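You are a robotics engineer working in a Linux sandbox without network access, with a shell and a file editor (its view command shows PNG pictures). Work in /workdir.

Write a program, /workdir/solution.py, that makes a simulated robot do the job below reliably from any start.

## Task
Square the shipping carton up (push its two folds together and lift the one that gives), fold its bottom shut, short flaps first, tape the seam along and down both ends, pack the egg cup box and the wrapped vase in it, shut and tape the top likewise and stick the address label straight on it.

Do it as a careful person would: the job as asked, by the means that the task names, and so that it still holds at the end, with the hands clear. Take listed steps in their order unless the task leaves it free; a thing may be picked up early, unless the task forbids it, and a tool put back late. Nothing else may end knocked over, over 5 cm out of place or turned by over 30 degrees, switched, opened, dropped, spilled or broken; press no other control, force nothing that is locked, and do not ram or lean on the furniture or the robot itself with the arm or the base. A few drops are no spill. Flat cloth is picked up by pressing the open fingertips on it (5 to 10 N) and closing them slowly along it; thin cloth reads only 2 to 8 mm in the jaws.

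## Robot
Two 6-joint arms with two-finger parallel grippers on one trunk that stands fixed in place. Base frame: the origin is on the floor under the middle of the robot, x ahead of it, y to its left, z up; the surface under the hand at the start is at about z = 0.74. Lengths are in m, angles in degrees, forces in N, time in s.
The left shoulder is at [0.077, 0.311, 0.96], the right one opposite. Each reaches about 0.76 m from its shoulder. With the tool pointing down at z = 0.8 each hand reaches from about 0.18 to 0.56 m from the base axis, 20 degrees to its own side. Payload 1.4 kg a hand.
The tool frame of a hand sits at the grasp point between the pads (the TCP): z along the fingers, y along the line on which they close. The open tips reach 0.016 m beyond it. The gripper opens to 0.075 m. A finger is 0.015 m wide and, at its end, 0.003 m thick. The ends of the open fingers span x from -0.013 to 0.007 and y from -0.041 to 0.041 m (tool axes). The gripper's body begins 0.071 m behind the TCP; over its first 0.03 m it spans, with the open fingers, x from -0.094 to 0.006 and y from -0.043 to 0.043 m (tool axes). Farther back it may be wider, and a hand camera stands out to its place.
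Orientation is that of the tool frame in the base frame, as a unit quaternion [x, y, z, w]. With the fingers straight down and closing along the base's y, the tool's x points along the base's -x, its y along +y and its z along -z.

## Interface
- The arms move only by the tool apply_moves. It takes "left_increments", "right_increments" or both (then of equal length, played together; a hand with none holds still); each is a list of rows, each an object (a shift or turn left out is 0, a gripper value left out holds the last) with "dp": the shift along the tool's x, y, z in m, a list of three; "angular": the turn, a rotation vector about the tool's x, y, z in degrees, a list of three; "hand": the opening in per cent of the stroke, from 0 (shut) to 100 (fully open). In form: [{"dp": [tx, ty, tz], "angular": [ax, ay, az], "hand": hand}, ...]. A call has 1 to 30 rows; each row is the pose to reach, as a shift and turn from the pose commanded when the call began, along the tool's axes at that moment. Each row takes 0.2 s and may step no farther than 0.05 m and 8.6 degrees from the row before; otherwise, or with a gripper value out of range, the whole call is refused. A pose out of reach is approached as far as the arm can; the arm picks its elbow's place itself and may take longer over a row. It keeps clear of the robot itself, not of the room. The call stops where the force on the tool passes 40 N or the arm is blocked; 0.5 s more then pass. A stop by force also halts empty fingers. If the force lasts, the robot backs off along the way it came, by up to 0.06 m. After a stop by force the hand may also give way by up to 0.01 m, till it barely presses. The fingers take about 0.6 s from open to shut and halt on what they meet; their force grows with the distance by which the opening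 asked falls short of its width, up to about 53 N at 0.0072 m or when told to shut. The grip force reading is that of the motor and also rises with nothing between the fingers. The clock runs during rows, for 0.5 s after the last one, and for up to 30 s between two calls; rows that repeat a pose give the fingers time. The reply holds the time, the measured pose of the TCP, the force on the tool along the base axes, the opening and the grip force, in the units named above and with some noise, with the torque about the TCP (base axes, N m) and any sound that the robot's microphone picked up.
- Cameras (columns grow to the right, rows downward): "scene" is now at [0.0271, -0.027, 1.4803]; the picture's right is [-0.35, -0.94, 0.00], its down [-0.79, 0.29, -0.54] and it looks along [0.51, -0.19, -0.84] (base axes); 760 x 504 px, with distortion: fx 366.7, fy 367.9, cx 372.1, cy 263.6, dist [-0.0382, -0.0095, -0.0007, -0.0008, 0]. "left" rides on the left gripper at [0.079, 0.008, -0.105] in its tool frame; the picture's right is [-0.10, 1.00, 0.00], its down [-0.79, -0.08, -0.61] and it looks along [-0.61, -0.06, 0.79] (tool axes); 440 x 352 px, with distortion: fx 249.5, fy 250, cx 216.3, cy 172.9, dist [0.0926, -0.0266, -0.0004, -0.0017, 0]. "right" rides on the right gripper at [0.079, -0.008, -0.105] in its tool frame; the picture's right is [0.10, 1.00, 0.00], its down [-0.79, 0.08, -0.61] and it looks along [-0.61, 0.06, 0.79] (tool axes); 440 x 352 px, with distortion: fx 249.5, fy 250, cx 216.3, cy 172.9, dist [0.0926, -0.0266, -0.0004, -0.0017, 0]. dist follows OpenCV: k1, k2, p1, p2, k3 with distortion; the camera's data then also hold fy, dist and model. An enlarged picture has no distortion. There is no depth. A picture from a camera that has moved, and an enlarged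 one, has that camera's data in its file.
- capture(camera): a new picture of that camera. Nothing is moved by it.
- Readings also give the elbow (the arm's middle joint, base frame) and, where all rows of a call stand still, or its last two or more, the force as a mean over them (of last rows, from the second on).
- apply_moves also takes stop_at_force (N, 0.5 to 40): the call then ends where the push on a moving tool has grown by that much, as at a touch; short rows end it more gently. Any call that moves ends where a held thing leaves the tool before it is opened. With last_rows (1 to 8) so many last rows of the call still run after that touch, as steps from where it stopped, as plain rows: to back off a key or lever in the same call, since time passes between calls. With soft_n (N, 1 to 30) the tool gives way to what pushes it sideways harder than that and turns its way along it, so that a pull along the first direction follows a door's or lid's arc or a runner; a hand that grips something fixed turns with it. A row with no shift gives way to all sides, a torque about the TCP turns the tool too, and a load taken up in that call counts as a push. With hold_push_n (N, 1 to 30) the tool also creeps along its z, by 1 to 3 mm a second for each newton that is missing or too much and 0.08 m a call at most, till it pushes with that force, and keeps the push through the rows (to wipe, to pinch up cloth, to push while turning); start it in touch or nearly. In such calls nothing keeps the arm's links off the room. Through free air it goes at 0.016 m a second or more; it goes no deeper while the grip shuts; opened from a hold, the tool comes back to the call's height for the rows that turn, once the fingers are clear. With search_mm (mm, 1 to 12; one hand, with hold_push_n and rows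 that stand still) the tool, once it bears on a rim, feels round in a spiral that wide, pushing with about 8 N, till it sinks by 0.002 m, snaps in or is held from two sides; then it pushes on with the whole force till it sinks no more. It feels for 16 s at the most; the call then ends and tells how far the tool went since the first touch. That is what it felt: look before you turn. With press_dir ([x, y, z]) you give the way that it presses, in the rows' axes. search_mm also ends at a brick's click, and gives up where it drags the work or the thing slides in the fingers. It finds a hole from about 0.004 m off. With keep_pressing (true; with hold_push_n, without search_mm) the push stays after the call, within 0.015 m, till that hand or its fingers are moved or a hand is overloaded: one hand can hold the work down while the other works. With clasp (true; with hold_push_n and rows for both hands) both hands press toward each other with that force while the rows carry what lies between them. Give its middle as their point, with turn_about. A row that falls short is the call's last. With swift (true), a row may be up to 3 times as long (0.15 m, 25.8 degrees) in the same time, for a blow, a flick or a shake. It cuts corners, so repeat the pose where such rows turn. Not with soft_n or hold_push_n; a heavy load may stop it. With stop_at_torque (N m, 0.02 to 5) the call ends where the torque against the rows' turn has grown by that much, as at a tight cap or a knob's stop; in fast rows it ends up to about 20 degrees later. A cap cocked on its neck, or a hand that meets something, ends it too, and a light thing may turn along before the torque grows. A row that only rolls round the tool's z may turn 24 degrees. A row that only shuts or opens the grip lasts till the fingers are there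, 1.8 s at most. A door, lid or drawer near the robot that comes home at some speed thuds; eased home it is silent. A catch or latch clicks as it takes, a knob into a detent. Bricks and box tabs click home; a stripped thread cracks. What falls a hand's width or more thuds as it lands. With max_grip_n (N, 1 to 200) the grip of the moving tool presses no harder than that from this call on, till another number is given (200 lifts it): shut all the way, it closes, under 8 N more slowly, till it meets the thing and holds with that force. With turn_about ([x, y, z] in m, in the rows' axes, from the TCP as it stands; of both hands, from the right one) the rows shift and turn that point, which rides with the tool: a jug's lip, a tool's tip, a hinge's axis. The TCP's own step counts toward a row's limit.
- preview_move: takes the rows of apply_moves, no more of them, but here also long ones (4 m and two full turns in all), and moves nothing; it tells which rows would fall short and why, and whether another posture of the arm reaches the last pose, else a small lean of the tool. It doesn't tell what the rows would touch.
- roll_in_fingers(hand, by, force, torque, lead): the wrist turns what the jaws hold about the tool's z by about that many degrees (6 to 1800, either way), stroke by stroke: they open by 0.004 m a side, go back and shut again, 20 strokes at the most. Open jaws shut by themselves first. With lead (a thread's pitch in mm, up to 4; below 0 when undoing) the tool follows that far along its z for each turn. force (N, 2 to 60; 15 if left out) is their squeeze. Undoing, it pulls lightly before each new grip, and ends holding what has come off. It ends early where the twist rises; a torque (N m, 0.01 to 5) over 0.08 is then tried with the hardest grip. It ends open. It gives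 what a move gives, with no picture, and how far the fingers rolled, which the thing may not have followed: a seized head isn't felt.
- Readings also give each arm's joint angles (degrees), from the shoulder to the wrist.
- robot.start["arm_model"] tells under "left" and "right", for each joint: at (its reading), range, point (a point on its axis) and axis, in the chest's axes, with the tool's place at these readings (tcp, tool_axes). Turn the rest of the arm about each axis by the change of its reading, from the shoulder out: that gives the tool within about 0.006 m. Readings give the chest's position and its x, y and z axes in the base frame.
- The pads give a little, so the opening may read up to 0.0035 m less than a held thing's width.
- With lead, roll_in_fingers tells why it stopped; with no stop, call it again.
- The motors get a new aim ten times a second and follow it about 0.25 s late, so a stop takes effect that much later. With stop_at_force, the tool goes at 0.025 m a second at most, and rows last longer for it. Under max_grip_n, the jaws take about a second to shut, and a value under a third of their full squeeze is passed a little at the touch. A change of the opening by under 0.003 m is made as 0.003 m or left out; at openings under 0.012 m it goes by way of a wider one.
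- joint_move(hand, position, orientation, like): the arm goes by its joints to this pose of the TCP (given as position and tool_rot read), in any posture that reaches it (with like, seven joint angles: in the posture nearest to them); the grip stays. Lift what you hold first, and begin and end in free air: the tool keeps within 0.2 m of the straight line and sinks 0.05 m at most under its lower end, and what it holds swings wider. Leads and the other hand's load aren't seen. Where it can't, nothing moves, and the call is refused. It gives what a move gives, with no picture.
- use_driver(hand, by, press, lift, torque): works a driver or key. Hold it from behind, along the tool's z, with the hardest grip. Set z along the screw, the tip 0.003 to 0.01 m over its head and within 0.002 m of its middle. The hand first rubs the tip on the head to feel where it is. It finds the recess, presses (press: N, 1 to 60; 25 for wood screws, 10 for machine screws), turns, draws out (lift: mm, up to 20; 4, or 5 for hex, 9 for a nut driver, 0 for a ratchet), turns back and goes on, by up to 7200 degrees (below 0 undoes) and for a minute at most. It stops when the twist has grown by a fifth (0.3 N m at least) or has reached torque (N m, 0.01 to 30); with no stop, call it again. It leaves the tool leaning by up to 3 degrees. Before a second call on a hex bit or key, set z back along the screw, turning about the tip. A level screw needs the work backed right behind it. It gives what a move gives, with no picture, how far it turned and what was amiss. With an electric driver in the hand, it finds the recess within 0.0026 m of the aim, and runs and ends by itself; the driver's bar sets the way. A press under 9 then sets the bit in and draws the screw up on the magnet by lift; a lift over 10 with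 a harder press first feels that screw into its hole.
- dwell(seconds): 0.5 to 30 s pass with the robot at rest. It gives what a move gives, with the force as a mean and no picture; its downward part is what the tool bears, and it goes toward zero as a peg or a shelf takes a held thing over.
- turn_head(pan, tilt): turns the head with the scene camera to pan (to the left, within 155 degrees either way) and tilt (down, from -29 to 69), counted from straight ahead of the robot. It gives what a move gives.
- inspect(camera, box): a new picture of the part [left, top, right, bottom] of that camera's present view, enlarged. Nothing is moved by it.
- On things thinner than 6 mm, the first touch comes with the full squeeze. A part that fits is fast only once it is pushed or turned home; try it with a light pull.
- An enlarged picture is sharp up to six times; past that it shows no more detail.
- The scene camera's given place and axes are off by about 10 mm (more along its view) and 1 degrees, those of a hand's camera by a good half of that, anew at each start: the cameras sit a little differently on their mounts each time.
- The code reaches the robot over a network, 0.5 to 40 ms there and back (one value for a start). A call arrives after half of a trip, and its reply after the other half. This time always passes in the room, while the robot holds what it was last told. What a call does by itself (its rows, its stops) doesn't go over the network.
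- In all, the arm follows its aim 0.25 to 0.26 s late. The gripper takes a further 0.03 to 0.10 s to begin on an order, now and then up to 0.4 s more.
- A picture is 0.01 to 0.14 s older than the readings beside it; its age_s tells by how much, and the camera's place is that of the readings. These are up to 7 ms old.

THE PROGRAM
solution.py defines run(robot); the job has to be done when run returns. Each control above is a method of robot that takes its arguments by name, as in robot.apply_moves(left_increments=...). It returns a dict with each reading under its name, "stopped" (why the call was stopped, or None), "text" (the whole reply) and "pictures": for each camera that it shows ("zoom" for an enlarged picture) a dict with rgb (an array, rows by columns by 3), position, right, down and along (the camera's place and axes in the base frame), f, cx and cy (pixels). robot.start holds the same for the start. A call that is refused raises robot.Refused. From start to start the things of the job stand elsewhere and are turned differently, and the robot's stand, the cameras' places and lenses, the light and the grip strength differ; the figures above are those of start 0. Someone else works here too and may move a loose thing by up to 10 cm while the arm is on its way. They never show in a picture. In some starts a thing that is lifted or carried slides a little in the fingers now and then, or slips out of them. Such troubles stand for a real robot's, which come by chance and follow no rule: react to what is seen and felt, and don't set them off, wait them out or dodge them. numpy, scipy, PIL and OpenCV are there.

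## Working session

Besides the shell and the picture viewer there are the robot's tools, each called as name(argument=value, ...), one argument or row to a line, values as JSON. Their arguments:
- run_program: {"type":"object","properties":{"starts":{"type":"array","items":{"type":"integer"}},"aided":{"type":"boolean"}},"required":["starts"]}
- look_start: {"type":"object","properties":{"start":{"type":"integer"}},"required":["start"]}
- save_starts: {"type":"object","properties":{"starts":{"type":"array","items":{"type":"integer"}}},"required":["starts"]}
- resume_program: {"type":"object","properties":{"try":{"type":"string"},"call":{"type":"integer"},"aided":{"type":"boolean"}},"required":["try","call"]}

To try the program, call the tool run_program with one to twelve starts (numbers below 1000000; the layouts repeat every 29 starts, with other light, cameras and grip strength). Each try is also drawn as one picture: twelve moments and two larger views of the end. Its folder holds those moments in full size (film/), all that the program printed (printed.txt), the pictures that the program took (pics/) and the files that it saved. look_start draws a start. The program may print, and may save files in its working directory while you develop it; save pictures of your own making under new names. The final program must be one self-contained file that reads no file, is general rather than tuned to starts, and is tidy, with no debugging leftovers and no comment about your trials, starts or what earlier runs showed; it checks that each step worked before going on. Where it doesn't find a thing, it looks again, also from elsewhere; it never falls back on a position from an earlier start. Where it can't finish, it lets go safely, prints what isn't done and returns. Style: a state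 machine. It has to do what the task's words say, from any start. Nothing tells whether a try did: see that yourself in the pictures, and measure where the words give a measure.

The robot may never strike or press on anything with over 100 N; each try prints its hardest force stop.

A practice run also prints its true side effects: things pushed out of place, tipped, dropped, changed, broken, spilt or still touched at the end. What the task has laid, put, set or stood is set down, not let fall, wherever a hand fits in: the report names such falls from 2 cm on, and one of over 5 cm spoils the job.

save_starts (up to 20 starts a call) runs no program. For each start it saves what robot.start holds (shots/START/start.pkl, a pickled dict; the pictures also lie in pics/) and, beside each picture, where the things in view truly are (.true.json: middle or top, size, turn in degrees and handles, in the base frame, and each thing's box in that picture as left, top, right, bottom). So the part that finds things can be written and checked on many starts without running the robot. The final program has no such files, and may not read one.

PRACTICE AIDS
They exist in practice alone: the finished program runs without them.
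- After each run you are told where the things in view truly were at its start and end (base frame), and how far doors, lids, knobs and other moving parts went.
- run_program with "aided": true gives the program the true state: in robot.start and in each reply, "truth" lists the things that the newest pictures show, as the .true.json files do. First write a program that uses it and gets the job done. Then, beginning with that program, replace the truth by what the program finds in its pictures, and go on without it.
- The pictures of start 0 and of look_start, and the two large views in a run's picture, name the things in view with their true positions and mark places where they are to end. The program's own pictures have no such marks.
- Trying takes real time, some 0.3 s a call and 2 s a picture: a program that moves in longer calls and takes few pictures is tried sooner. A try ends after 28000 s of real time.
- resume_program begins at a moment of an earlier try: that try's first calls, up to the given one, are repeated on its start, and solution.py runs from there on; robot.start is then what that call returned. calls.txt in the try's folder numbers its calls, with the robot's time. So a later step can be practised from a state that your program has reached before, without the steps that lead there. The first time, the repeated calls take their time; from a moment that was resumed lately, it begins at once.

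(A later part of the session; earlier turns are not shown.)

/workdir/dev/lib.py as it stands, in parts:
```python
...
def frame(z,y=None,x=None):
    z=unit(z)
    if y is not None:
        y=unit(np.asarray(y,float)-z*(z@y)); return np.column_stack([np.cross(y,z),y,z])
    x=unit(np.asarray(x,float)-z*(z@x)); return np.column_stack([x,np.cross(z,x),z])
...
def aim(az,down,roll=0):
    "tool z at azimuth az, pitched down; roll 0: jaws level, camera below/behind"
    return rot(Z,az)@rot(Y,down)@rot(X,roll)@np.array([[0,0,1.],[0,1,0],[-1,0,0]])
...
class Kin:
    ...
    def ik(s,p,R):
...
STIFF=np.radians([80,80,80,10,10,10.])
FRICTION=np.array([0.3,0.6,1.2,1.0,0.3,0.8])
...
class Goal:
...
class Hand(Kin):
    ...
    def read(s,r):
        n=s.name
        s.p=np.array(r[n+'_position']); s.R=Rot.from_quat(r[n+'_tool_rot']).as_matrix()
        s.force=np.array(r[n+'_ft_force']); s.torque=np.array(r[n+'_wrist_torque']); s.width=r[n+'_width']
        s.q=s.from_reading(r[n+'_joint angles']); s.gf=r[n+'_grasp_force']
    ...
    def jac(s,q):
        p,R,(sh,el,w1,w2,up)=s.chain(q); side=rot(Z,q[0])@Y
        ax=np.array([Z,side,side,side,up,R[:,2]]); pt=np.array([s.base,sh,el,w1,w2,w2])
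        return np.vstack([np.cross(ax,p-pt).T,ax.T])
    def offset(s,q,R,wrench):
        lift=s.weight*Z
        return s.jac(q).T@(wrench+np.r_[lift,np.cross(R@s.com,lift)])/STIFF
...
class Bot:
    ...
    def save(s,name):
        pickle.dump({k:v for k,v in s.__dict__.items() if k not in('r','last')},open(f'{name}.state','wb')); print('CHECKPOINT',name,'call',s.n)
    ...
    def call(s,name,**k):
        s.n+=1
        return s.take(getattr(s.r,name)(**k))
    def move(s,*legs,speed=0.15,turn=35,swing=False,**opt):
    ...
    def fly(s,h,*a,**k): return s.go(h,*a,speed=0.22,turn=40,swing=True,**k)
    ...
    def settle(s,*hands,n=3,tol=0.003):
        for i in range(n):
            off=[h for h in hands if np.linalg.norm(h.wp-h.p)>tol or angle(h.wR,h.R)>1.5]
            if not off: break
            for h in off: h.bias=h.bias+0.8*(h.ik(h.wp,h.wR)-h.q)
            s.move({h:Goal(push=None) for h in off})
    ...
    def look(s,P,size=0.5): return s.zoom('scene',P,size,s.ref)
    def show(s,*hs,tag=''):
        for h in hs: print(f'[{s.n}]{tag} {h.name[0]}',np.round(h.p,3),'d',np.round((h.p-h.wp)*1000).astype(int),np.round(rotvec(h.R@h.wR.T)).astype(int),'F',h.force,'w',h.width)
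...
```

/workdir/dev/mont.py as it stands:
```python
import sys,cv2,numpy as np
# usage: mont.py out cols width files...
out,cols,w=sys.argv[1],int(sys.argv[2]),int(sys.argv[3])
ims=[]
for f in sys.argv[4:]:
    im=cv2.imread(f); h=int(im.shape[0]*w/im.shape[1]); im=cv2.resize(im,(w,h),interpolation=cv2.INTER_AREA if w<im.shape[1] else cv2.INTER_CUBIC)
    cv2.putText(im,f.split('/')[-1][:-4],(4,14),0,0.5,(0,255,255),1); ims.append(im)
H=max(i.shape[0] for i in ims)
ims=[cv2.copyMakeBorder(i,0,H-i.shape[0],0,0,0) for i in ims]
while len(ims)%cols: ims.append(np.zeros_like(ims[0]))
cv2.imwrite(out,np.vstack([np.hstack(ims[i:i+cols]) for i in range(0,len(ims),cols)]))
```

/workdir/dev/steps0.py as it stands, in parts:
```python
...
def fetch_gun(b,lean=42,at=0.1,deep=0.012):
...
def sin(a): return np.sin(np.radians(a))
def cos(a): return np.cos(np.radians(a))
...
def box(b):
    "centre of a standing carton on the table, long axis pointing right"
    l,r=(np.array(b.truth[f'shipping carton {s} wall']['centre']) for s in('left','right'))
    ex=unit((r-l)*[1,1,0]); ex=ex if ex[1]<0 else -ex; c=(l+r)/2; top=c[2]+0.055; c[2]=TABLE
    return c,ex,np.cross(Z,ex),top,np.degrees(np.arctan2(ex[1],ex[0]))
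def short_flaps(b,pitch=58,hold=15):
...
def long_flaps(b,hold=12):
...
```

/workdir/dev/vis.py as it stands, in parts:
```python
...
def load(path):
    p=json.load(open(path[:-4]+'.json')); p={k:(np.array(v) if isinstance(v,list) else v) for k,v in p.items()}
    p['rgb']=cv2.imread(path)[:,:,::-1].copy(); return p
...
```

```bash
cd /workdir; cat dev/steps0.py; cat dev/exp.py; cat dev/dry.py; cat dev/ms.sh
```

```text
from lib import *
def carton(b):
    t=b.truth['shipping carton']; return np.array(t['centre']),t['yaw']
def shift_item(b,name,to,yaw_to):
    L=b.L; t=b.truth[name]; c=np.array(t['centre'])
    def pose(p,yaw):
        best=None
        for lean in range(-50,51,5):
            for sg in(1,-1):
                y=sg*heading(yaw+90); R=frame(rot(y,lean)@-Z,y=y); m=min(L.margin(p,R),L.margin(p+0.08*Z,R))
                if m>10 and (best is None or abs(lean)<best[0]): best=(abs(lean),R)
        return best[1]
    R=pose(c,t['yaw'])
    b.fly(L,c+0.09*Z,R,100); b.go(L,c+0.004*Z); b.show(L); b.jaws(L,0,max_grip_n=20); b.show(L)
    if not b.go(L,c+0.08*Z) or L.width<0.03 and L.gf>0:
        b.jaws(L,100); b.go(L,c+0.12*Z); b.go(L,[0.35,0.4,0.95]); b.look(c,0.5); return shift_item(b,name,to,yaw_to)
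    R2=rot(Z,yaw_to)@R
    b.go(L,np.r_[to,c[2]+0.08],R2); b.go(L,np.r_[to,c[2]+0.002],speed=0.08); b.jaws(L,100,max_grip_n=200); b.go(L,np.r_[to,c[2]+0.09])
def gun_frame(b):
    t=b.truth['red tape gun']; u=-heading(t['yaw']); v=np.cross(Z,u)
    return np.array(t['centre'])-0.035*u-0.009*v,u,v
def fetch_gun(b,lean=42,at=0.1,deep=0.012):
    R=b.R; o,u,v=gun_frame(b)
    M=frame(-Z*np.cos(np.radians(lean))+v*np.sin(np.radians(lean)),x=-u); p=o+at*u+0.026*v+deep*M[:,2]
    b.mem['gun_home']=(p,M)
    b.fly(R,p-0.04*M[:,2]+0.08*Z,M,70); b.go(R,p-0.03*M[:,2]+0.02*Z); b.go(R,p,speed=0.05); b.show(R)
    b.jaws(R,0,max_grip_n=200); b.show(R)
    R.weight=3.7; R.com=np.array([at-0.015,0.02,-deep])
    b.go(R,p+0.14*Z-0.04*M[:,2],speed=0.08); b.show(R)
    b.mem['roller']=np.array([at+0.106,0.035,-deep])
def gun_pose(az,alpha):
    "tool axes with the gun plane upright, tool pointing along az, handle leaning toward travel"
    return aim(az,0,-alpha)
def tube(b):
    "fold A, ex, ey, opening angle of a tube lying on its front wall"
    t=b.truth['shipping carton']; ex=heading(t['yaw']); A=np.array(t['centre'])-0.1*ex; A[2]=TABLE
    return A,ex,np.cross(Z,ex),b.truth['shipping carton left wall']['now'],t['yaw']
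def sin(a): return np.sin(np.radians(a))
def cos(a): return np.cos(np.radians(a))
def overfold(b,top=122,log=True):
    L,R=b.L,b.R; A,ex,ey,th0,yaw=tube(b); B=A+0.202*ex+0.002*Z
    ML=rot(ey,-58)@aim(yaw+90,62,0); MR=rot(ey,8)@aim(yaw+90,52,0)
    FACE=np.array([-0.003,0.010,-0.014]); EDGE=np.array([-0.003,0.003,0.016])
    def push(th,gap=0,k=1):
        w=cos(th)*ex+sin(th)*Z; r=0.143 if th<77 else 0.113
        d=unit(0.2*ex+r*w); tau=min(0.4,0.009*(th-th0)+0.05); F=-k*d*tau/(r*np.linalg.norm(np.cross(w,d)))
        return Goal(B+r*w+gap*ex,MR,0,push=F,at=FACE if th<77 else EDGE)
    g=push(th0,0.03,0)
    b.move({L:Goal(A-0.04*ex+0.1*Z,ML,0,at=EDGE),R:Goal(g.p+0.08*Z,MR,0,at=FACE)},swing=True,speed=0.22,turn=40)
    b.move({L:Goal(A-0.015*ex+0.015*Z,at=EDGE),R:g}); b.settle(L,R)
    b.go(L,A-0.012*ex,at=EDGE,speed=0.03); b.go(L,at=EDGE,push=-8*Z)
    def rep(th):
        if log: b.snap(f'o{th}',A+0.08*ex+0.05*Z,0.55); print(th,tube(b)[3],tube(b)[0],b.truth['shipping carton']['tilt'],R.force,R.at(EDGE)-R.aimed(EDGE))
    B=B-0.012*ex
    b.move({R:push(th0)},speed=0.05); rep(int(th0))
    b.move(*[{R:push(t)} for t in range(int(th0)+10,96,10)],speed=0.08); rep(90)
    b.move(*[{R:push(t)} for t in(100,110,top)],speed=0.08); rep(top)
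    b.move(*[{R:push(t,0,f)} for t,f in((105,0.6),(90,0.3),(78,0))],{R:push(78,0.05,0),L:Goal(A-0.06*ex+0.03*Z,at=EDGE)},speed=0.08)
    b.go(L,A-0.14*ex+0.2*Z,aim(0,70),at=EDGE,swing=True); rep(0)
def shove(b,to):
    L=b.L; A,ex,ey,th0,yaw=tube(b); M=rot(ey,-15)@aim(-90,90,0); to=np.r_[to,TABLE]; turn=rot(Z,-90-yaw)
    M=rot(Z,yaw+90)@aim(-90,60,180)
    b.fly(L,A-0.05*ex+0.1*Z,M,100,at=TIP); b.go(L,A-0.02*ex+0.018*Z,at=TIP); b.go(L,A+0.01*ex+0.018*Z,at=TIP,speed=0.06)
    b.go(L,to+0.008*(turn@ex)+0.018*Z,turn@M,at=TIP,speed=0.08); b.go(L,to+0.05*Y+0.05*Z,at=TIP)
def vfold(b,top=137,hold=20):
    L,R=b.L,b.R; A,ex,ey,th0,yaw=tube(b); B=A+0.202*ex+0.002*Z
    ML=rot(ey,-58)@aim(yaw+90,62,0); EDGE=np.array([-0.003,0.003,0.016]); half=0.022
    def push(th,gap=0,k=1):
        w=cos(th)*ex+sin(th)*Z; C=B+0.142*w; be=th/2; d=-cos(be)*ex-sin(be)*Z
        fd=-unit(0.2*ex+0.14*w) if th<100 else -cos(fb:=min(88,42+1.5*(th-100)))*ex-sin(fb)*Z
        tau=min(0.45,0.009*(th-th0)+0.05); F=k*fd*tau/(0.14*np.linalg.norm(np.cross(w,fd)))
        return Goal(C+(half*cos(be)/sin(be)-gap)*d,rot(ey,90-be)@aim(yaw+90,78,0),2*half/0.075*100,push=F,at=TIP)
    g=push(th0,0.06,0)
    b.move({L:Goal(A-0.04*ex+0.06*Z,ML,0,at=EDGE),R:Goal(g.p+0.05*Z,g.R,g.grip,at=TIP)},swing=True,speed=0.22,turn=40)
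    b.move({L:Goal(A-0.015*ex+0.015*Z,at=EDGE),R:g}); b.settle(L,R)
    b.go(L,A-0.012*ex,at=EDGE,speed=0.03); b.go(L,at=EDGE,push=-8*Z)
    def rep(th):
        b.snap(f'v{th}',A+0.08*ex+0.05*Z,0.55); print(th,tube(b)[3],tube(b)[0],b.truth['shipping carton']['tilt'],R.force,R.at(TIP)-R.aimed(TIP))
    B=B-0.012*ex
    b.move({R:push(th0)},speed=0.05); rep(int(th0))
    b.move(*[{R:push(t)} for t in np.linspace(th0,118,6)[1:]],speed=0.08); rep(118)
    b.move({R:push(126),L:Goal(A-0.014*ex+0.004*Z,at=EDGE)},{R:push(132),L:Goal(A-0.08*ex+0.01*Z,at=EDGE)},{R:push(top),L:Goal(A-0.14*ex+0.03*Z,at=EDGE)},speed=0.1)
    b.go(R,push=-20*Z-1.5*ex,at=TIP); [b.call("dwell",seconds=min(30,hold-t)) for t in range(0,hold,30)]
    rep(top)
    b.move(*[{R:push(t,0,f)} for t,f in((132,0.6),(120,0.3),(105,0))],{R:push(95,0.06,0)},speed=0.08); rep(0)
def turn_box(b,c,yaw,far,to,yaw_to,g=24,f=9,dbg=True):
    "pinch the short walls at c, `far` before the edge that stays down; roll the near end up; set down over `to`"
    L,R=b.L,b.R; c=np.array(c,float); h0=c[2]-TABLE; to=np.r_[to,TABLE+far]
    def leg(c,yaw,pitch,gap=0,f=0):
        ex=heading(yaw); u=cos(pitch)*np.cross(Z,ex)-sin(pitch)*Z; out={}
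        for h,n in((L,ex),(R,-ex)):
            out[h]=Goal(c-(0.105+gap)*n,frame(sin(g)*u+cos(g)*n,x=-u),0,push=f*n+(f>0)*0.3*Z,at=TIP)
        return out
    b.move(leg(c+0.1*Z,yaw,50,0.04),swing=True,speed=0.22,turn=40); b.move(leg(c,yaw,35,0.03)); b.settle(L,R)
    b.move(leg(c,yaw,35),leg(c,yaw,35,0,f),speed=0.04); b.show(L,R)
    r=np.hypot(far,h0); a0=np.degrees(np.arctan2(h0,far))
    for part in((10,20,30,45),(60,75,90)):
        b.move(*[leg(np.r_[(c+(to-c)*a/90)[:2],TABLE+r*sin(a0+a)+0.004],yaw+(yaw_to-yaw)*a/90,35+a*0.92,0,f) for a in part],speed=0.08,turn=25)
        if dbg: b.show(L,R); b.snap('turn',to,0.7); print(b.tr('shipping carton'))
    b.move(leg(to-0.003*Z,yaw_to,118,0,f),leg(to,yaw_to,118),leg(to,yaw_to,118,0.03),speed=0.04); b.move(leg(to+0.03*Z,yaw_to,80,0.08))
    b.snap('down',to,0.7); print(b.tr('shipping carton'),b.angles())
def stand_up(b,to=(0.42,0.0),dbg=True):
    R=b.R; A,ex,ey,th,yaw=tube(b); top=A+(0.1+0.14*cos(th))*ex+(0.14*sin(th)+0.0035)*Z
    p0=top-0.105*ey+0.018*ex; p1=np.array([to[0]+0.071,to[1]-0.018,0]); M0=aim(yaw+90+50,0,-90)
    def pose(a,bend,dz=0):
        t=a/90; y=yaw+(-90-yaw)*t; p=p0+(p1-p0)*t; p[2]=TABLE+np.hypot(0.228,0.143)*sin(32.1+a)+dz
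        return Goal(p,rot(-heading(y),a+bend)@rot(Z,y-yaw)@M0)
    g=pose(0,22,0.006); back=-0.06*ey+0.018*Z
    b.go(b.L,[0.35,0.35,0.95],aim(0,70),swing=True)
    b.fly(R,g.p+back+0.06*ex+0.04*Z,rot(-ex,12)@g.R,60); b.go(R,g.p+0.75*back+0.03*ex,rot(-ex,8)@g.R); b.settle(R); b.go(R,g.p,g.R,speed=0.06); b.settle(R); b.show(R)
    b.jaws(R,0,max_grip_n=25); b.show(R); b.snap('pinch',top,0.6); R.weight=0.6
    for part in((10,20,30,45),(60,75,90)):
        b.move(*[{R:pose(a,max(12,22-a/3))} for a in part],speed=0.08,turn=25)
        if dbg: b.show(R); b.snap('turn',top,0.7); print(b.tr('shipping carton'))
    R.weight=0; b.move({R:pose(90,0,-0.003)},speed=0.04); b.jaws(R,50,max_grip_n=200); b.go(R,R.wp-0.07*R.wR[:,2]); b.go(R,[0.35,-0.25,1.0],aim(0,60),swing=True)
    b.snap('down',top,0.7); print(b.tr('shipping carton'),b.angles())
def box(b):
    "centre of a standing carton on the table, long axis pointing right"
    l,r=(np.array(b.truth[f'shipping carton {s} wall']['centre']) for s in('left','right'))
    ex=unit((r-l)*[1,1,0]); ex=ex if ex[1]<0 else -ex; c=(l+r)/2; top=c[2]+0.055; c[2]=TABLE
    return c,ex,np.cross(Z,ex),top,np.degrees(np.arctan2(ex[1],ex[0]))
def short_flaps(b,pitch=58,hold=15):
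    L,R=b.L,b.R; c,ex,ey,top,yaw=box(b)
    def leg(d,z,pitch,f=0,way=0,back=0):
        out={}
        for h,n,off in((L,ex,-0.006),(R,-ex,0.006)):
            along=cos(pitch)*n-sin(pitch)*Z; p=c+(d-0.1)*n+off*ey; p[2]=top+z
            M=frame(along*cos(14)+ey*sin(14),x=-sin(pitch)*n-cos(pitch)*Z)
            out[h]=Goal(p,M,0,push=f*(cos(way)*n-sin(way)*Z),at=[0.006,0,0.016-back])
        return out
    def rep(t): b.snap(t,c+0.15*Z,0.55); print(t,b.angles(),box(b)[0]); b.show(L,R)
    b.move(leg(-0.06,0.07,25),swing=True,speed=0.22,turn=40); b.move(leg(-0.025,0.045,22)); b.settle(L,R)
    b.move(leg(0,0.045,22),leg(0.015,0.045,22,2,10),leg(0.05,0.043,22,2,45),speed=0.03); rep('s45')
    b.move(leg(0,0.002,24,3,110,0.062),speed=0.04); rep('s110')
    b.move(leg(0,0.002,pitch,5,90+pitch,0.06),speed=0.05,turn=20); b.call('dwell',seconds=hold); rep('slast')
    b.move(leg(0,0.01,30,0,100,0.055),leg(0.04,0.04,25),leg(-0.06,0.07,25),speed=0.08); rep('sfree')
def long_flaps(b,hold=12):
    L,R=b.L,b.R; c,ex,ey,top,yaw=box(b); r=0.05
    def leg(ph,f,gap=0,dz=0):
        out={}
        for h,n,az,s in((L,-ey,yaw,-1),(R,ey,yaw+180,1)):
            w=sin(ph)*n+cos(ph)*Z; d=cos(ph)*n-sin(ph)*Z; p=c-0.072*n+s*0.0*ex; p[2]=top+0.003+dz
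            out[h]=Goal(p+r*w-(0.004+gap)*d,aim(az+(12 if h is L else -25),30+ph/6),0,push=f*d,at=TIP)
        return out
    def rep(t): b.snap(t,c+0.15*Z,0.55); print(t,b.angles(),box(b)[0]); b.show(L,R)
    b.move(leg(0,0,0.03,0.05),swing=True,speed=0.22,turn=40); b.move(leg(0,0,0.025)); b.settle(L,R)
    b.move(*[leg(p,min(3.5,p*0.07)) for p in range(0,46,15)],speed=0.06); rep('l45')
    b.move(leg(60,3.5),leg(75,4),leg(90,4.5),leg(95,6),speed=0.06); b.call('dwell',seconds=hold); rep('l90')
    b.move(leg(70,1),leg(45,0),leg(30,0,0.02,0.03),speed=0.08); b.move({L:Goal(L.wp-0.15*ex),R:Goal(R.wp+0.15*ex)}); rep('lfree')
from lib import *
from steps0 import *
def run(robot):
    b=Bot(robot,'/workdir/runs/036_start0/stood.state'); L,R=b.L,b.R
    short_flaps(b); b.save('shorts')
    long_flaps(b); b.save('longs')
import sys; sys.path.insert(0,'/workdir/dev')
from lib import *
import lib, exp, io, contextlib
os.chdir('/workdir/tmp')
class Fake:
    def __init__(s):
        s.start=pickle.load(open('/workdir/shots/0/start.pkl','rb')); s.start['truth']=json.load(open('/workdir/shots/0/pics/000_scene.true.json'))['things']; s.pic=s.start['pictures']['scene']
    def __getattr__(s,name):
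        def f(**k):
            return {'stopped':None,'text':'','pictures':{c:s.pic for c in('scene','left','right','zoom')}}
        return f

def send(s,rows,**o):
    for h,r in rows.items():
        ms=[h.margin(*h.fk(q)) for q,_ in r]; i=int(np.argmin(ms))
        f=sys._getframe(1)
        while 'lib.py' in f.f_code.co_filename: f=f.f_back
        if ms[i]<6: print('line',f.f_lineno,h.name,'margin',round(ms[i]),h.fk(r[i][0])[0],np.round(r[i][0]))
        h.cp,h.cR=h.fk(r[-1][0]); h.p,h.R=h.wp.copy(),h.wR.copy(); h.q=h.ik(h.p,h.R)
    return True
Bot.send=send; Bot.show=lambda *a,**k:None; Bot.snap=lambda *a,**k:None; Bot.hsnap=lambda *a,**k:None; Bot.save=lambda *a:None
_init=Bot.__init__
def init(s,robot,state=None):
    if state: robot.start={}
    _init(s,robot,state)
Bot.__init__=init
lib.print=lambda *a,**k:None; exp.print=lambda *a,**k:None
exp.run(Fake()); print('dry ok')
#!/bin/bash
# ms.sh [cols width [glob]] : montage of the newest run's snaps
cd /workdir; D=$(ls -dt runs/*/ | head -1); rm -f tmp/c.png
python3 dev/mont.py tmp/c.png ${1:-3} ${2:-500} $(ls $D${3:-s[0-9]*.png}) && echo $D
```

```bash
cd /workdir; ls runs | tr '\n' ' '; ls runs/004_start0 runs/004_start0/pics runs/005*/ runs/036_start0; cat shots/0/pics/000_scene.true.json | python3 -c "
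import json,sys
d=json.load(sys.stdin)
for t in d['things']: print({k:v for k,v in t.items() if k not in('box',)})"
```

```text
003_start0 004_start0 005_start0 006_start1 006_start11 006_start14 006_start18 006_start19 006_start2 006_start22 006_start23 006_start26 006_start3 006_start4 006_start8 007_start0 008_start0 009_start0 010_start0 011_start0 012_start0 013_start0 014_start0 015_start0 016_start0 017_start0 018_start0 019_start0 020_start0 021_start0 022_start0 023_start0 024_start0 025_start0 026_start0 027_start0 028_start0 029_start0 030_start0 031_start0 032_start0 033_start0 034_start0 035_start0 036_start0 037_start0 038_start0 039_start0 040_start0 041_start0 runs/004_start0:
calls.txt
film
film.png
pics
printed.txt
solution.py

runs/004_start0/pics:
000_left.json
000_left.png
000_right.json
000_right.png
000_scene.json
000_scene.png
004_scene.json
004_scene.png
005_zoom.json
005_zoom.png
006_zoom.json
006_zoom.png
007_zoom.json
007_zoom.png
008_zoom.json
008_zoom.png
009_zoom.json
009_zoom.png
010_zoom.json
010_zoom.png
011_zoom.json
011_zoom.png
012_zoom.json
012_zoom.png

runs/005_start0/:
calls.txt
film
film.png
pics
printed.txt
solution.py

runs/036_start0:
calls.txt
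film
film.png
pics
printed.txt
s118_v60.png
s120_v118.png
s126_v137.png
s128_v0.png
s140_pinch.png
s147_down.png
s154_s90.png
s157_slast.png
s159_sfree.png
shorts.state
solution.py
square.state
stood.state
{'name': 'shipping carton', 'centre': [0.418, -0.008, 0.742], 'size': [0.2, 0.106, 0.004], 'yaw': -100.0, 'tilt': 0, 'foot_top_z': [0.74, 0.743]}
{'name': 'egg cup box', 'centre': [0.435, 0.176, 0.763], 'size': [0.1, 0.054, 0.046], 'yaw': -57.0, 'tilt': 0, 'foot_top_z': [0.74, 0.786]}
{'name': 'shipping carton inside', 'top': [0.372, 0.001, 0.813], 'size': [0.188, 0.128], 'yaw': -100.0}
{'name': 'wrapped vase', 'centre': [0.605, 0.137, 0.762], 'size': [0.125, 0.046, 0.044], 'yaw': 7.0, 'tilt': 0, 'foot_top_z': [0.74, 0.784]}
{'name': 'address label', 'centre': [0.317, -0.351, 0.815], 'size': [0.076, 0.114, 0.0], 'yaw': -76.0, 'tilt': 0, 'foot_top_z': [0.814, 0.816]}
{'name': 'shipping carton back bottom flap', 'centre': [0.305, -0.129, 0.751], 'handles': [[0.273, -0.156, 0.751]], 'moves': 'turns', 'axis': [-0.18, -0.98, 0.0], 'pivot': [0.341, -0.136, 0.751], 'now': 0.0, 'shut_open': [90.0, 0.0]}
{'name': 'shipping carton back wall', 'centre': [0.393, -0.146, 0.751], 'moves': 'turns', 'axis': [-0.98, 0.18, 0.0], 'pivot': [0.375, -0.244, 0.749], 'now': 178.0, 'shut_open': [90.0, 0.0]}
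{'name': 'shipping carton front bottom flap', 'centre': [0.331, 0.008, 0.742], 'handles': [[0.31, 0.045, 0.742]], 'moves': 'turns', 'axis': [0.18, 0.98, 0.0], 'pivot': [0.366, 0.002, 0.742], 'now': 0.0, 'shut_open': [90.0, 0.0]}
{'name': 'shipping carton left bottom flap', 'centre': [0.34, 0.037, 0.748], 'handles': [[0.309, 0.02, 0.749]], 'moves': 'turns', 'axis': [-0.18, -0.98, 0.03], 'pivot': [0.375, 0.031, 0.748], 'now': 0.0, 'shut_open': [90.0, 0.0]}
{'name': 'shipping carton back top flap', 'centre': [0.48, -0.162, 0.751], 'handles': [[0.507, -0.167, 0.751]], 'moves': 'turns', 'axis': [0.18, 0.98, 0.0], 'pivot': [0.445, -0.155, 0.751], 'now': 0.0, 'shut_open': [90.0, 0.0]}
{'name': 'label feeder', 'centre': [0.342, -0.344, 0.777], 'size': [0.12, 0.118, 0.075], 'yaw': -76.0, 'tilt': 0, 'foot_top_z': [0.74, 0.815]}
{'name': 'shipping carton left wall', 'centre': [0.424, 0.022, 0.748], 'moves': 'turns', 'axis': [-0.98, 0.18, 0.0], 'pivot': [0.411, -0.047, 0.749], 'now': 2.0, 'shut_open': [90.0, 0.0]}
{'name': 'shipping carton front top flap', 'centre': [0.506, -0.024, 0.742], 'handles': [[0.532, -0.029, 0.742]], 'moves': 'turns', 'axis': [-0.18, -0.98, 0.0], 'pivot': [0.471, -0.018, 0.742], 'now': 0.0, 'shut_open': [90.0, 0.0]}
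{'name': 'shipping carton left top flap', 'centre': [0.507, 0.006, 0.748], 'handles': [[0.534, 0.001, 0.748]], 'moves': 'turns', 'axis': [0.18, 0.98, -0.03], 'pivot': [0.472, 0.013, 0.748], 'now': 0.0, 'shut_open': [90.0, 0.0]}
{'name': 'red tape gun', 'centre': [0.593, -0.413, 0.769], 'size': [0.307, 0.125, 0.058], 'yaw': 114.0, 'tilt': 0, 'foot_top_z': [0.74, 0.798], 'handles': [[0.647, -0.492, 0.769]]}
```

View /workdir/start0/pics/000_scene.png

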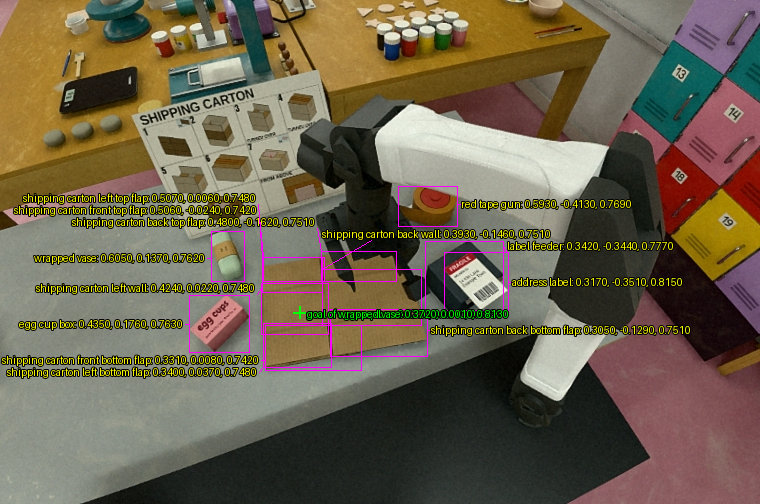

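```bash
cd /workdir; python3 dev/mont.py tmp/c.png 3 620 runs/004_start0/pics/00[5-9]_zoom.png runs/004_start0/pics/01[0-2]_zoom.png; ls runs/005_start0/pics; cat runs/037_start0/printed.txt
```

```text
000_left.json
000_left.png
000_right.json
000_right.png
000_scene.json
000_scene.png
003_scene.json
003_scene.png
004_zoom.json
004_zoom.png
005_zoom.json
005_zoom.png
006_zoom.json
006_zoom.png
009_right.json
009_right.png
014_right.json
014_right.png
018_right.json
018_right.png
s90 back B=-1 back T=4 back wall=94 front B=-2 front T=0 left B=61 left T=0 left wall=85 right B=58 right T=0 right wall=85 [0.424 0.011 0.74 ]
[154] l [0.42  0.065 0.956] d [10 -9 18] [-3 -3  0] F [-1.7  0.3  3.1] w 0.0
[154] r [ 0.425 -0.047  0.956] d [ 9  0 19] [ 0 -3  0] F [-1.3 -0.7  2.5] w 0.0
s6 back B=-1 back T=0 back wall=92 front B=-1 front T=1 left B=107 left T=0 left wall=87 right B=93 right T=0 right wall=87 [0.4225 0.0125 0.74  ]
[156] l [0.424 0.079 0.917] d [13 -2 11] [-1 -2  0] F [ 0.4 -2.3  2.8] w 0.0
[156] r [ 0.428 -0.058  0.924] d [ 9 -4 18] [ 0 -3  0] F [-1.6  0.9  3.1] w 0.0
slast back B=-1 back T=0 back wall=92 front B=-1 front T=2 left B=128 left T=0 left wall=87 right B=99 right T=0 right wall=87 [0.4225 0.0125 0.74  ]
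[159] l [0.412 0.093 0.91 ] d [ 1 12  4] [4 0 1] F [-0.6 -1.6  3.3] w 0.0
[159] r [ 0.426 -0.064  0.92 ] d [  7 -10  14] [-3 -2  0] F [-0.7  1.8  3.5] w 0.0
sfree back B=-1 back T=0 back wall=92 front B=-1 front T=1 left B=77 left T=0 left wall=87 right B=59 right T=0 right wall=87 [0.42  0.018 0.74 ]
[161] l [0.416 0.168 1.038] d [12  3 11] [ 1 -2  1] F [-0.4 -0.3 -0.8] w 0.0
[161] r [ 0.425 -0.146  1.036] d [ 5 -7 10] [-1 -2 -1] F [-1.2 -0.3 -1.5] w 0.0
CHECKPOINT shorts call 161
```

View /workdir/tmp/c.png

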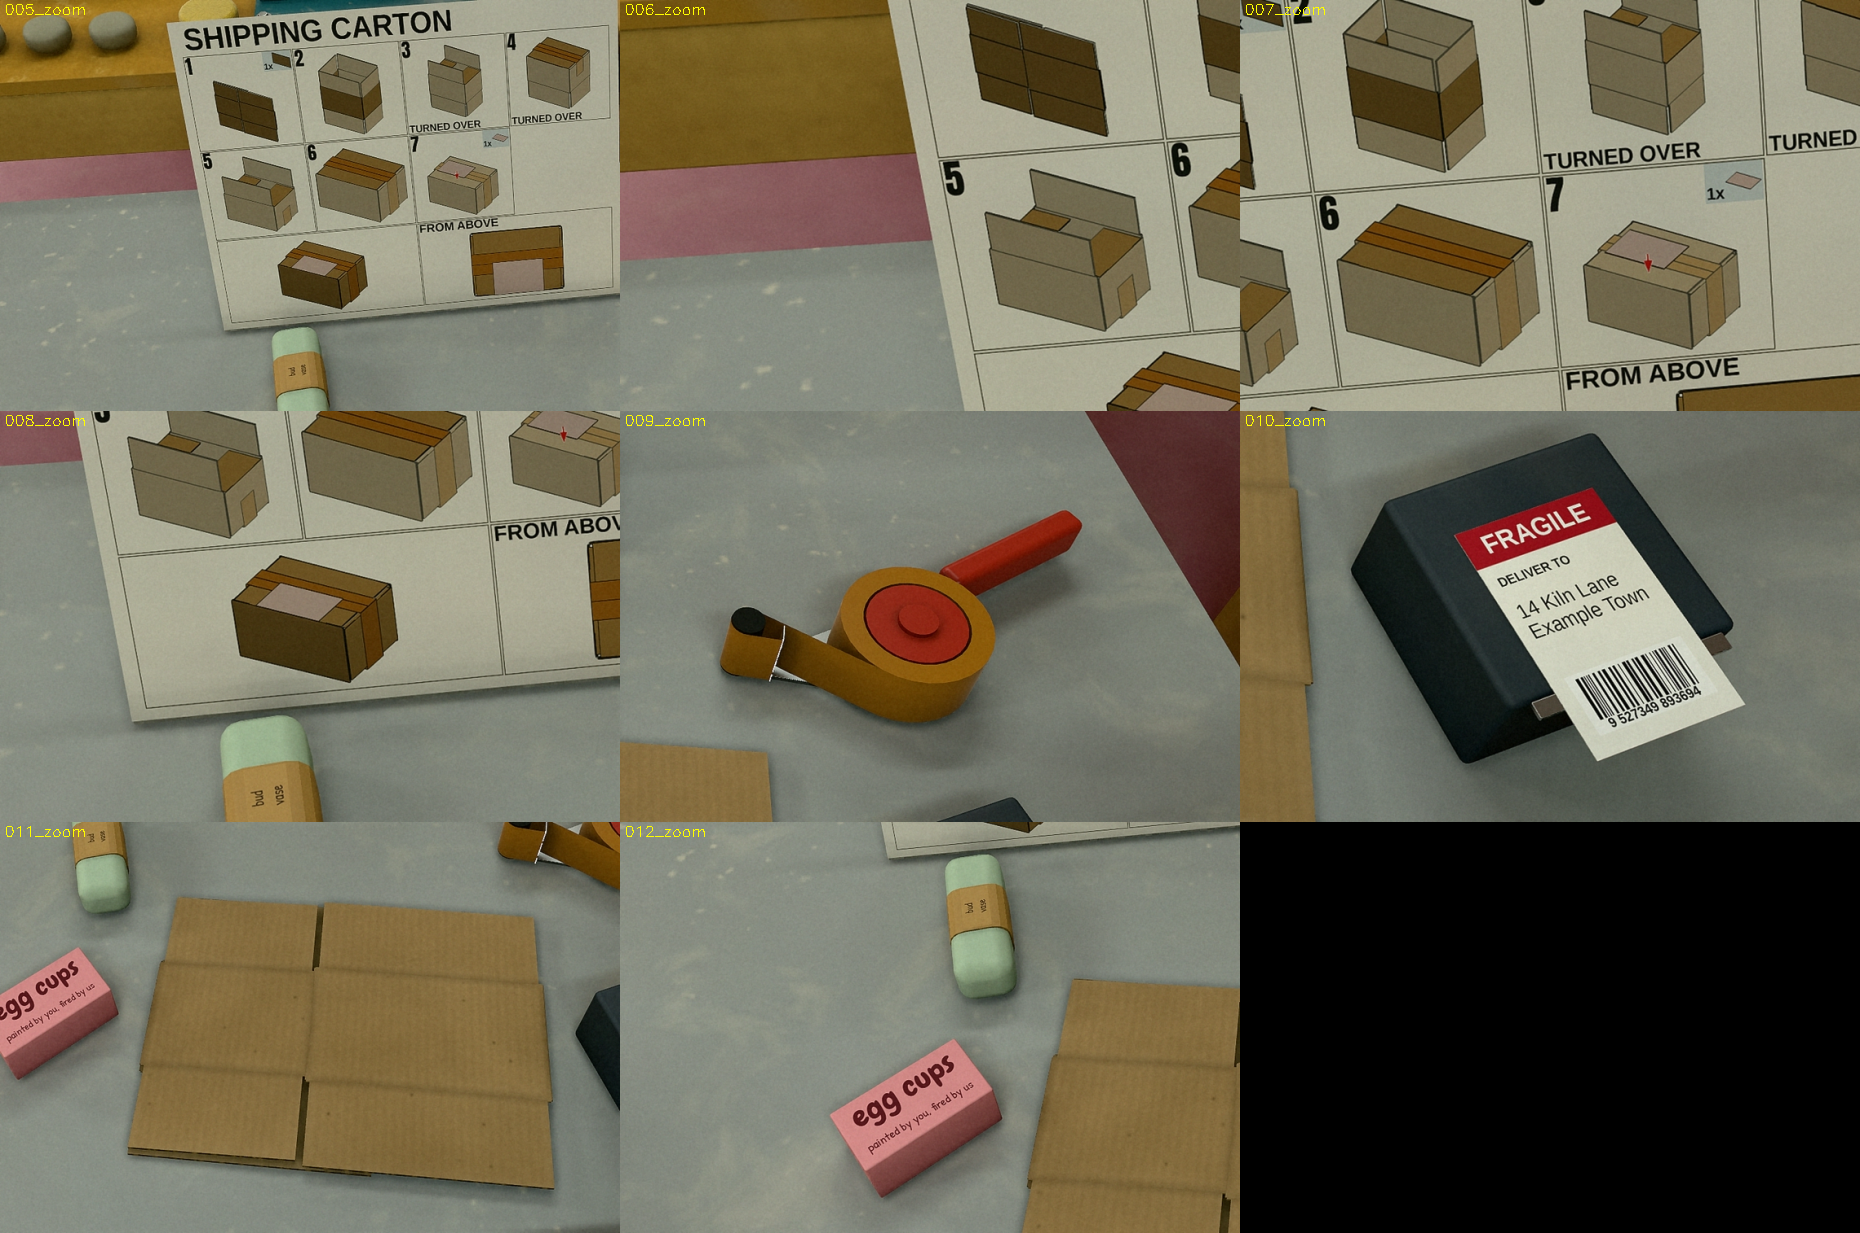

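```bash
cd /workdir
cat >> dev/lib.py <<'E'
def _track(s,*legs,gain=0.7,cap=25,each=None,**k):
    "play the legs one call each, taking up what the joints trail"
    for leg in legs:
        for h in leg: h.bias=np.clip(h.bias+gain*(h.ik(h.wp,h.wR)-h.q),-cap,cap)
        if not s.move(leg,**k): return False
        if each: each()
    return True
Bot.track=_track
def _pushing(h):
    "force at the tip that explains the joints' lag"
    J=h.jac(h.q); r=h.R@TIP; Jt=J[:3]+np.cross(J[3:].T,r).T
    lag=h.ik(h.cp,h.cR)-h.q-h.offset(h.q,h.R,np.zeros(6))-FRICTION*h.way
    return np.linalg.lstsq(Jt.T/STIFF[:,None],lag,rcond=None)[0]
Hand.pushing=_pushing
E
python3 - <<'E'
import re
s=open('/workdir/dev/steps0.py').read()
i=s.index('def short_flaps'); j=s.index('def long_flaps')
new='''def short_flaps(b,last=150,hold=15,r=0.045):
    L,R=b.L,b.R; c,ex,ey,top,yaw=box(b)
    def leg(ph,f=0,gap=0,dz=0):
        out={}; pitch=np.interp(ph,[0,90,130],[40,55,60])
        for h,n,off in((L,ex,-0.004),(R,-ex,0.004)):
            w=sin(ph)*n+cos(ph)*Z; d=cos(ph)*n-sin(ph)*Z; p=c-0.1*n+off*ey; p[2]=top+dz
            M=frame((cos(pitch)*n-sin(pitch)*Z)*cos(14)+ey*sin(14),x=-sin(pitch)*n-cos(pitch)*Z)
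            out[h]=Goal(p+r*w-(0.004+gap)*d,M,0,push=f*d,at=[0.003,0,0.016])
        return out
    def rep(t): b.snap(t,c+0.15*Z,0.55); print(t,b.angles(),box(b)[0]); b.show(L,R); print(L.pushing(),R.pushing())
    b.move(leg(0,0,0.05,0.04),swing=True,speed=0.22,turn=40); b.move(leg(0,0,0.02)); b.settle(L,R)
    b.move(leg(0),speed=0.04)
    b.track(leg(10,1),leg(20,1.5),leg(30,2),leg(45,2),speed=0.04); rep('s45')
    b.track(leg(60,2.5),leg(75,3),leg(90,3),speed=0.04); rep('s90')
    b.track(leg(105,3),leg(120,3.5),leg(135,4),speed=0.04); rep('s135')
    b.track(leg(last,4.5),leg(last,4.5),speed=0.04); rep('slast'); b.call('dwell',seconds=hold); rep('sheld')
    L.bias*=0; R.bias*=0
    b.move(leg(130,2),leg(110,1),leg(90,0),leg(70,0,0.02),leg(30,0,0.05,0.04),speed=0.08); rep('sfree')
'''
open('/workdir/dev/steps0.py','w').write(s[:i]+new+s[j:])
E
cat > dev/exp.py <<'E'
from lib import *
from steps0 import *
def run(robot):
    b=Bot(robot,'/workdir/runs/036_start0/stood.state'); L,R=b.L,b.R
    short_flaps(b); b.save('shorts')
E
python3 dev/dry.py 2>&1 | tail -20
```

```text
s45 back B=1 back T=0 back wall=97 front B=0 front T=1 left B=0 left T=0 left wall=83 right B=0 right T=0 right wall=83 [0.4155 0.0135 0.74  ]
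[-0.3279 -0.4332 -2.2972] [-0.4224  1.5089 -2.2077]
s90 back B=1 back T=0 back wall=97 front B=0 front T=1 left B=0 left T=0 left wall=83 right B=0 right T=0 right wall=83 [0.4155 0.0135 0.74  ]
[-0.2664  0.9666 -3.9931] [-0.3045  0.0304 -3.8636]
s135 back B=1 back T=0 back wall=97 front B=0 front T=1 left B=0 left T=0 left wall=83 right B=0 right T=0 right wall=83 [0.4155 0.0135 0.74  ]
[-0.4038  3.8177 -3.8739] [-0.1404 -2.8494 -3.7343]
slast back B=1 back T=0 back wall=97 front B=0 front T=1 left B=0 left T=0 left wall=83 right B=0 right T=0 right wall=83 [0.4155 0.0135 0.74  ]
[-0.4935  4.8912 -3.2758] [-0.0881 -3.9198 -3.1537]
sheld back B=1 back T=0 back wall=97 front B=0 front T=1 left B=0 left T=0 left wall=83 right B=0 right T=0 right wall=83 [0.4155 0.0135 0.74  ]
[-0.4935  4.8912 -3.2758] [-0.0881 -3.9198 -3.1537]
sfree back B=1 back T=0 back wall=97 front B=0 front T=1 left B=0 left T=0 left wall=83 right B=0 right T=0 right wall=83 [0.4155 0.0135 0.74  ]
[-0.  0.  0.] [-0. -0.  0.]
dry ok
```

resume_program(
  try="036_start0",
  call=147,
  aided=true,
)

```text
start 0: the program ran to its end; ended at 353 s after 26 calls; force stops 0; side effects: none; picture: runs/042_start0/film.png
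truly, at the start (base frame, m): shipping carton middle [0.418, -0.008, 0.742], turned -100.0 degrees; egg cup box middle [0.435, 0.176, 0.763], turned -57.0 degrees; shipping carton inside top [0.372, 0.001, 0.813], turned -100.0 degrees; wrapped vase middle [0.605, 0.137, 0.762], turned 7.0 degrees; address label middle [0.317, -0.351, 0.815], turned -76.0 degrees; shipping carton back bottom flap middle [0.305, -0.129, 0.751], turned to 0.0 degrees (shut 90.0, open 0.0); shipping carton back wall middle [0.393, -0.146, 0.751], turned to 178.0 degrees (shut 90.0, open 0.0); shipping carton front bottom flap middle [0.331, 0.008, 0.742], turned to 0.0 degrees (shut 90.0, open 0.0); shipping carton left bottom flap middle [0.34, 0.037, 0.748], turned to 0.0 degrees (shut 90.0, open 0.0); shipping carton back top flap middle [0.48, -0.162, 0.751], turned to 0.0 degrees (shut 90.0, open 0.0); label feeder middle [0.342, -0.344, 0.777], turned -76.0 degrees; shipping carton left wall middle [0.424, 0.022, 0.748], turned to 2.0 degrees (shut 90.0, open 0.0); shipping carton front top flap middle [0.506, -0.024, 0.742], turned to 0.0 degrees (shut 90.0, open 0.0); shipping carton left top flap middle [0.507, 0.006, 0.748], turned to 0.0 degrees (shut 90.0, open 0.0); red tape gun middle [0.593, -0.413, 0.769], turned 114.0 degrees
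truly, at the end (base frame, m): shipping carton middle [0.344, 0.014, 0.864], turned -86.0 degrees; egg cup box middle [0.322, 0.5, 0.763], turned -35.0 degrees; shipping carton inside top [0.415, 0.019, 0.911], turned -86.0 degrees; wrapped vase middle [0.516, 0.472, 0.762], turned 25.0 degrees; address label middle [0.317, -0.351, 0.815], turned -76.0 degrees; shipping carton left bottom flap middle [0.409, 0.082, 0.91], turned to 95.5 degrees (shut 90.0, open 0.0); shipping carton right bottom flap middle [0.422, -0.051, 0.909], turned to 96.1 degrees (shut 90.0, open 0.0); shipping carton front bottom flap middle [0.343, 0.014, 0.953], turned to -1.5 degrees (shut 90.0, open 0.0); shipping carton back bottom flap middle [0.488, 0.017, 0.953], turned to -1.4 degrees (shut 90.0, open 0.0); shipping carton left wall middle [0.409, 0.117, 0.864], turned to 87.2 degrees (shut 90.0, open 0.0); shipping carton right wall middle [0.423, -0.086, 0.864], turned to 87.2 degrees (shut 90.0, open 0.0); shipping carton back wall middle [0.487, 0.017, 0.864], turned to 92.8 degrees (shut 90.0, open 0.0); shipping carton left top flap middle [0.409, 0.117, 0.779], turned to -0.0 degrees (shut 90.0, open 0.0); shipping carton right top flap middle [0.423, -0.086, 0.779], turned to -0.0 degrees (shut 90.0, open 0.0); shipping carton front top flap middle [0.345, 0.014, 0.775], turned to 2.0 degrees (shut 90.0, open 0.0); shipping carton back top flap middle [0.487, 0.017, 0.775], turned to 0.5 degrees (shut 90.0, open 0.0)
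truly, parts that move: shipping carton back bottom flap turns from 90 (shut) to 0 (open) degrees: 0 at the start, -3.3 to 1 on the way, -1.4 at the end; shipping carton back wall turns from 90 (shut) to 0 (open) degrees: 178 at the start, 92.8 to 178 on the way, 92.8 at the end; shipping carton front bottom flap turns from 90 (shut) to 0 (open) degrees: 0 at the start, -3.6 to 0.4 on the way, -1.5 at the end; shipping carton left bottom flap turns from 90 (shut) to 0 (open) degrees: 0 at the start, 0 to 149.9 on the way, 95.5 at the end; shipping carton back top flap turns from 90 (shut) to 0 (open) degrees: 0 at the start, -0.9 to 0.5 on the way, 0.5 at the end; shipping carton left wall turns from 90 (shut) to 0 (open) degrees: 2 at the start, 2 to 87.2 on the way, 87.2 at the end; shipping carton front top flap turns from 90 (shut) to 0 (open) degrees: 0 at the start, 0 to 4.6 on the way, 2 at the end; shipping carton left top flap turns from 90 (shut) to 0 (open) degrees: 0 at the start, 0 to 0 on the way, -0 at the end
s45 back B=-1 back T=0 back wall=96 front B=-1 front T=1 left B=37 left T=0 left wall=83 right B=36 right T=0 right wall=83 [0.419  0.0135 0.74  ]
[158] l [0.406 0.085 0.976] d [ 3 -7  9] [-2 -2 -1] F [-2.3  2.3  5.6] w 0.0
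[158] r [ 0.426 -0.06   0.975] d [6 6 8] [ 1 -2  0] F [-0.2 -2.7  2.9] w 0.0
[ 1.6039 -1.1567 -6.2237] [ 0.1925  1.7568 -6.0899]
s90 back B=-1 back T=0 back wall=93 front B=-1 front T=2 left B=73 left T=0 left wall=86 right B=73 right T=0 right wall=86 [0.4175 0.0155 0.74  ]
[162] l [0.408 0.073 0.941] d [ 3 -1  4] [ 0 -1  0] F [-0.1 -0.4  5.3] w 0.0
[162] r [ 0.419 -0.044  0.938] d [0 3 0] [1 0 0] F [-0.5  0.5  3.9] w 0.0
[ 0.6639  1.2057 -7.8508] [-0.3657 -2.7317 -6.5855]
s135 back B=-1 back T=0 back wall=92 front B=-3 front T=4 left B=133 left T=0 left wall=87 right B=130 right T=0 right wall=87 [0.414  0.0155 0.74  ]
[166] l [0.396 0.09  0.897] d [-8  6 -8] [2 2 0] F [ 0.9 -3.5  4.7] w 0.0
[166] r [ 0.411 -0.065  0.896] d [-9 -8 -9] [-2  2  0] F [0.  2.8 3.7] w 0.0
[-0.2109  3.8996 -2.3454] [-0.4313 -4.6394 -2.2701]
slast back B=-1 back T=0 back wall=92 front B=-1 front T=3 left B=149 left T=0 left wall=87 right B=147 right T=0 right wall=87 [0.415  0.0155 0.74  ]
[169] l [0.401 0.1   0.89 ] d [-2  8 -6] [2 1 1] F [ 0.2 -2.3  2.5] w 0.0
[169] r [ 0.418 -0.075  0.891] d [-2 -9 -6] [-2  1 -1] F [-0.3  2.5  2.9] w 0.0
[-1.1004  3.5742  0.4313] [-0.7382 -3.8269 -0.5343]
sheld back B=-1 back T=0 back wall=92 front B=-1 front T=3 left B=149 left T=0 left wall=87 right B=148 right T=0 right wall=87 [0.415  0.0155 0.74  ]
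[171] l [0.401 0.1   0.89 ] d [-2  8 -6] [2 1 1] F [ 0.6 -3.5  3.8] w 0.0
[171] r [ 0.418 -0.075  0.89 ] d [ -2 -10  -7] [-2  1 -1] F [-0.3  2.4  3. ] w 0.0
[-1.1286  3.6994  0.4622] [-0.8469 -3.8806 -0.3801]
sfree back B=-1 back T=0 back wall=92 front B=-1 front T=2 left B=95 left T=0 left wall=87 right B=96 right T=0 right wall=87 [0.416  0.0155 0.74  ]
[173] l [0.405 0.148 1.038] d [5 1 0] [0 0 1] F [ 0.  -1.2 -0.4] w 0.0
[173] r [ 0.426 -0.122  1.036] d [ 4 -3 -3] [ 1  0 -1] F [ 0.5  0.4 -0.3] w 0.0
[-0.5126 -0.2188  0.2599] [-0.9598 -1.2851  0.5187]
CHECKPOINT shorts call 173
```

```bash
cd /workdir
python3 - <<'E'
s=open('/workdir/dev/steps0.py').read()
j=s.index('def long_flaps')
new='''def long_flaps(b,hold=15):
    L,R=b.L,b.R; c,ex,ey,top,yaw=box(b); r=0.05
    def leg(ph,f=0,gap=0,dz=0):
        out={}
        for h,n,az in((L,-ey,yaw+8),(R,ey,yaw+180-20)):
            w=sin(ph)*n+cos(ph)*Z; d=cos(ph)*n-sin(ph)*Z; p=c-0.072*n; p[2]=top+0.003+dz
            out[h]=Goal(p+r*w-(0.004+gap)*d,aim(az,30+ph/9),0,push=f*d,at=TIP)
        return out
    def rep(t): b.snap(t,c+0.15*Z,0.55); print(t,b.angles(),box(b)[0]); b.show(L,R); print(L.pushing(),R.pushing())
    b.move(leg(0,0,0.03,0.05),speed=0.15,turn=40); b.move(leg(0,0,0.02)); b.settle(L,R)
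    b.move(leg(0),speed=0.04)
    b.track(leg(10,1.5),leg(20,2.5),leg(30,3),leg(45,3.5),speed=0.04); rep('l45')
    b.track(leg(60,4),leg(75,4.5),leg(88,5),speed=0.04); rep('l90')
    b.move(leg(90,8)); b.call('dwell',seconds=hold); rep('lheld')
    L.bias*=0; R.bias*=0
    b.move(leg(80,2),leg(65,1),leg(45,0),leg(30,0,0.02,0.03),speed=0.08); b.move({L:Goal(L.wp-0.15*ex),R:Goal(R.wp+0.15*ex)}); rep('lfree')
'''
open('/workdir/dev/steps0.py','w').write(s[:j]+new)
E
cat > dev/exp.py <<'E'
from lib import *
from steps0 import *
def run(robot):
    b=Bot(robot,'/workdir/runs/042_start0/shorts.state'); L,R=b.L,b.R
    long_flaps(b); b.save('longs')
    b.look([0.6,-0.4,0.76],0.6)
    b.fly(L,[0.35,0.35,1.0],aim(0,60))
    fetch_gun(b); b.snap('gun',R.p,0.8); b.save('gun')
E
python3 dev/dry.py 2>&1 | grep -v '^l[0-9hf]\|^\['
```

```text
line 29 right margin 5 [ 0.6196 -0.4685  0.9606] [-29.  61.  30.  57.  36.  47.]
dry ok
```

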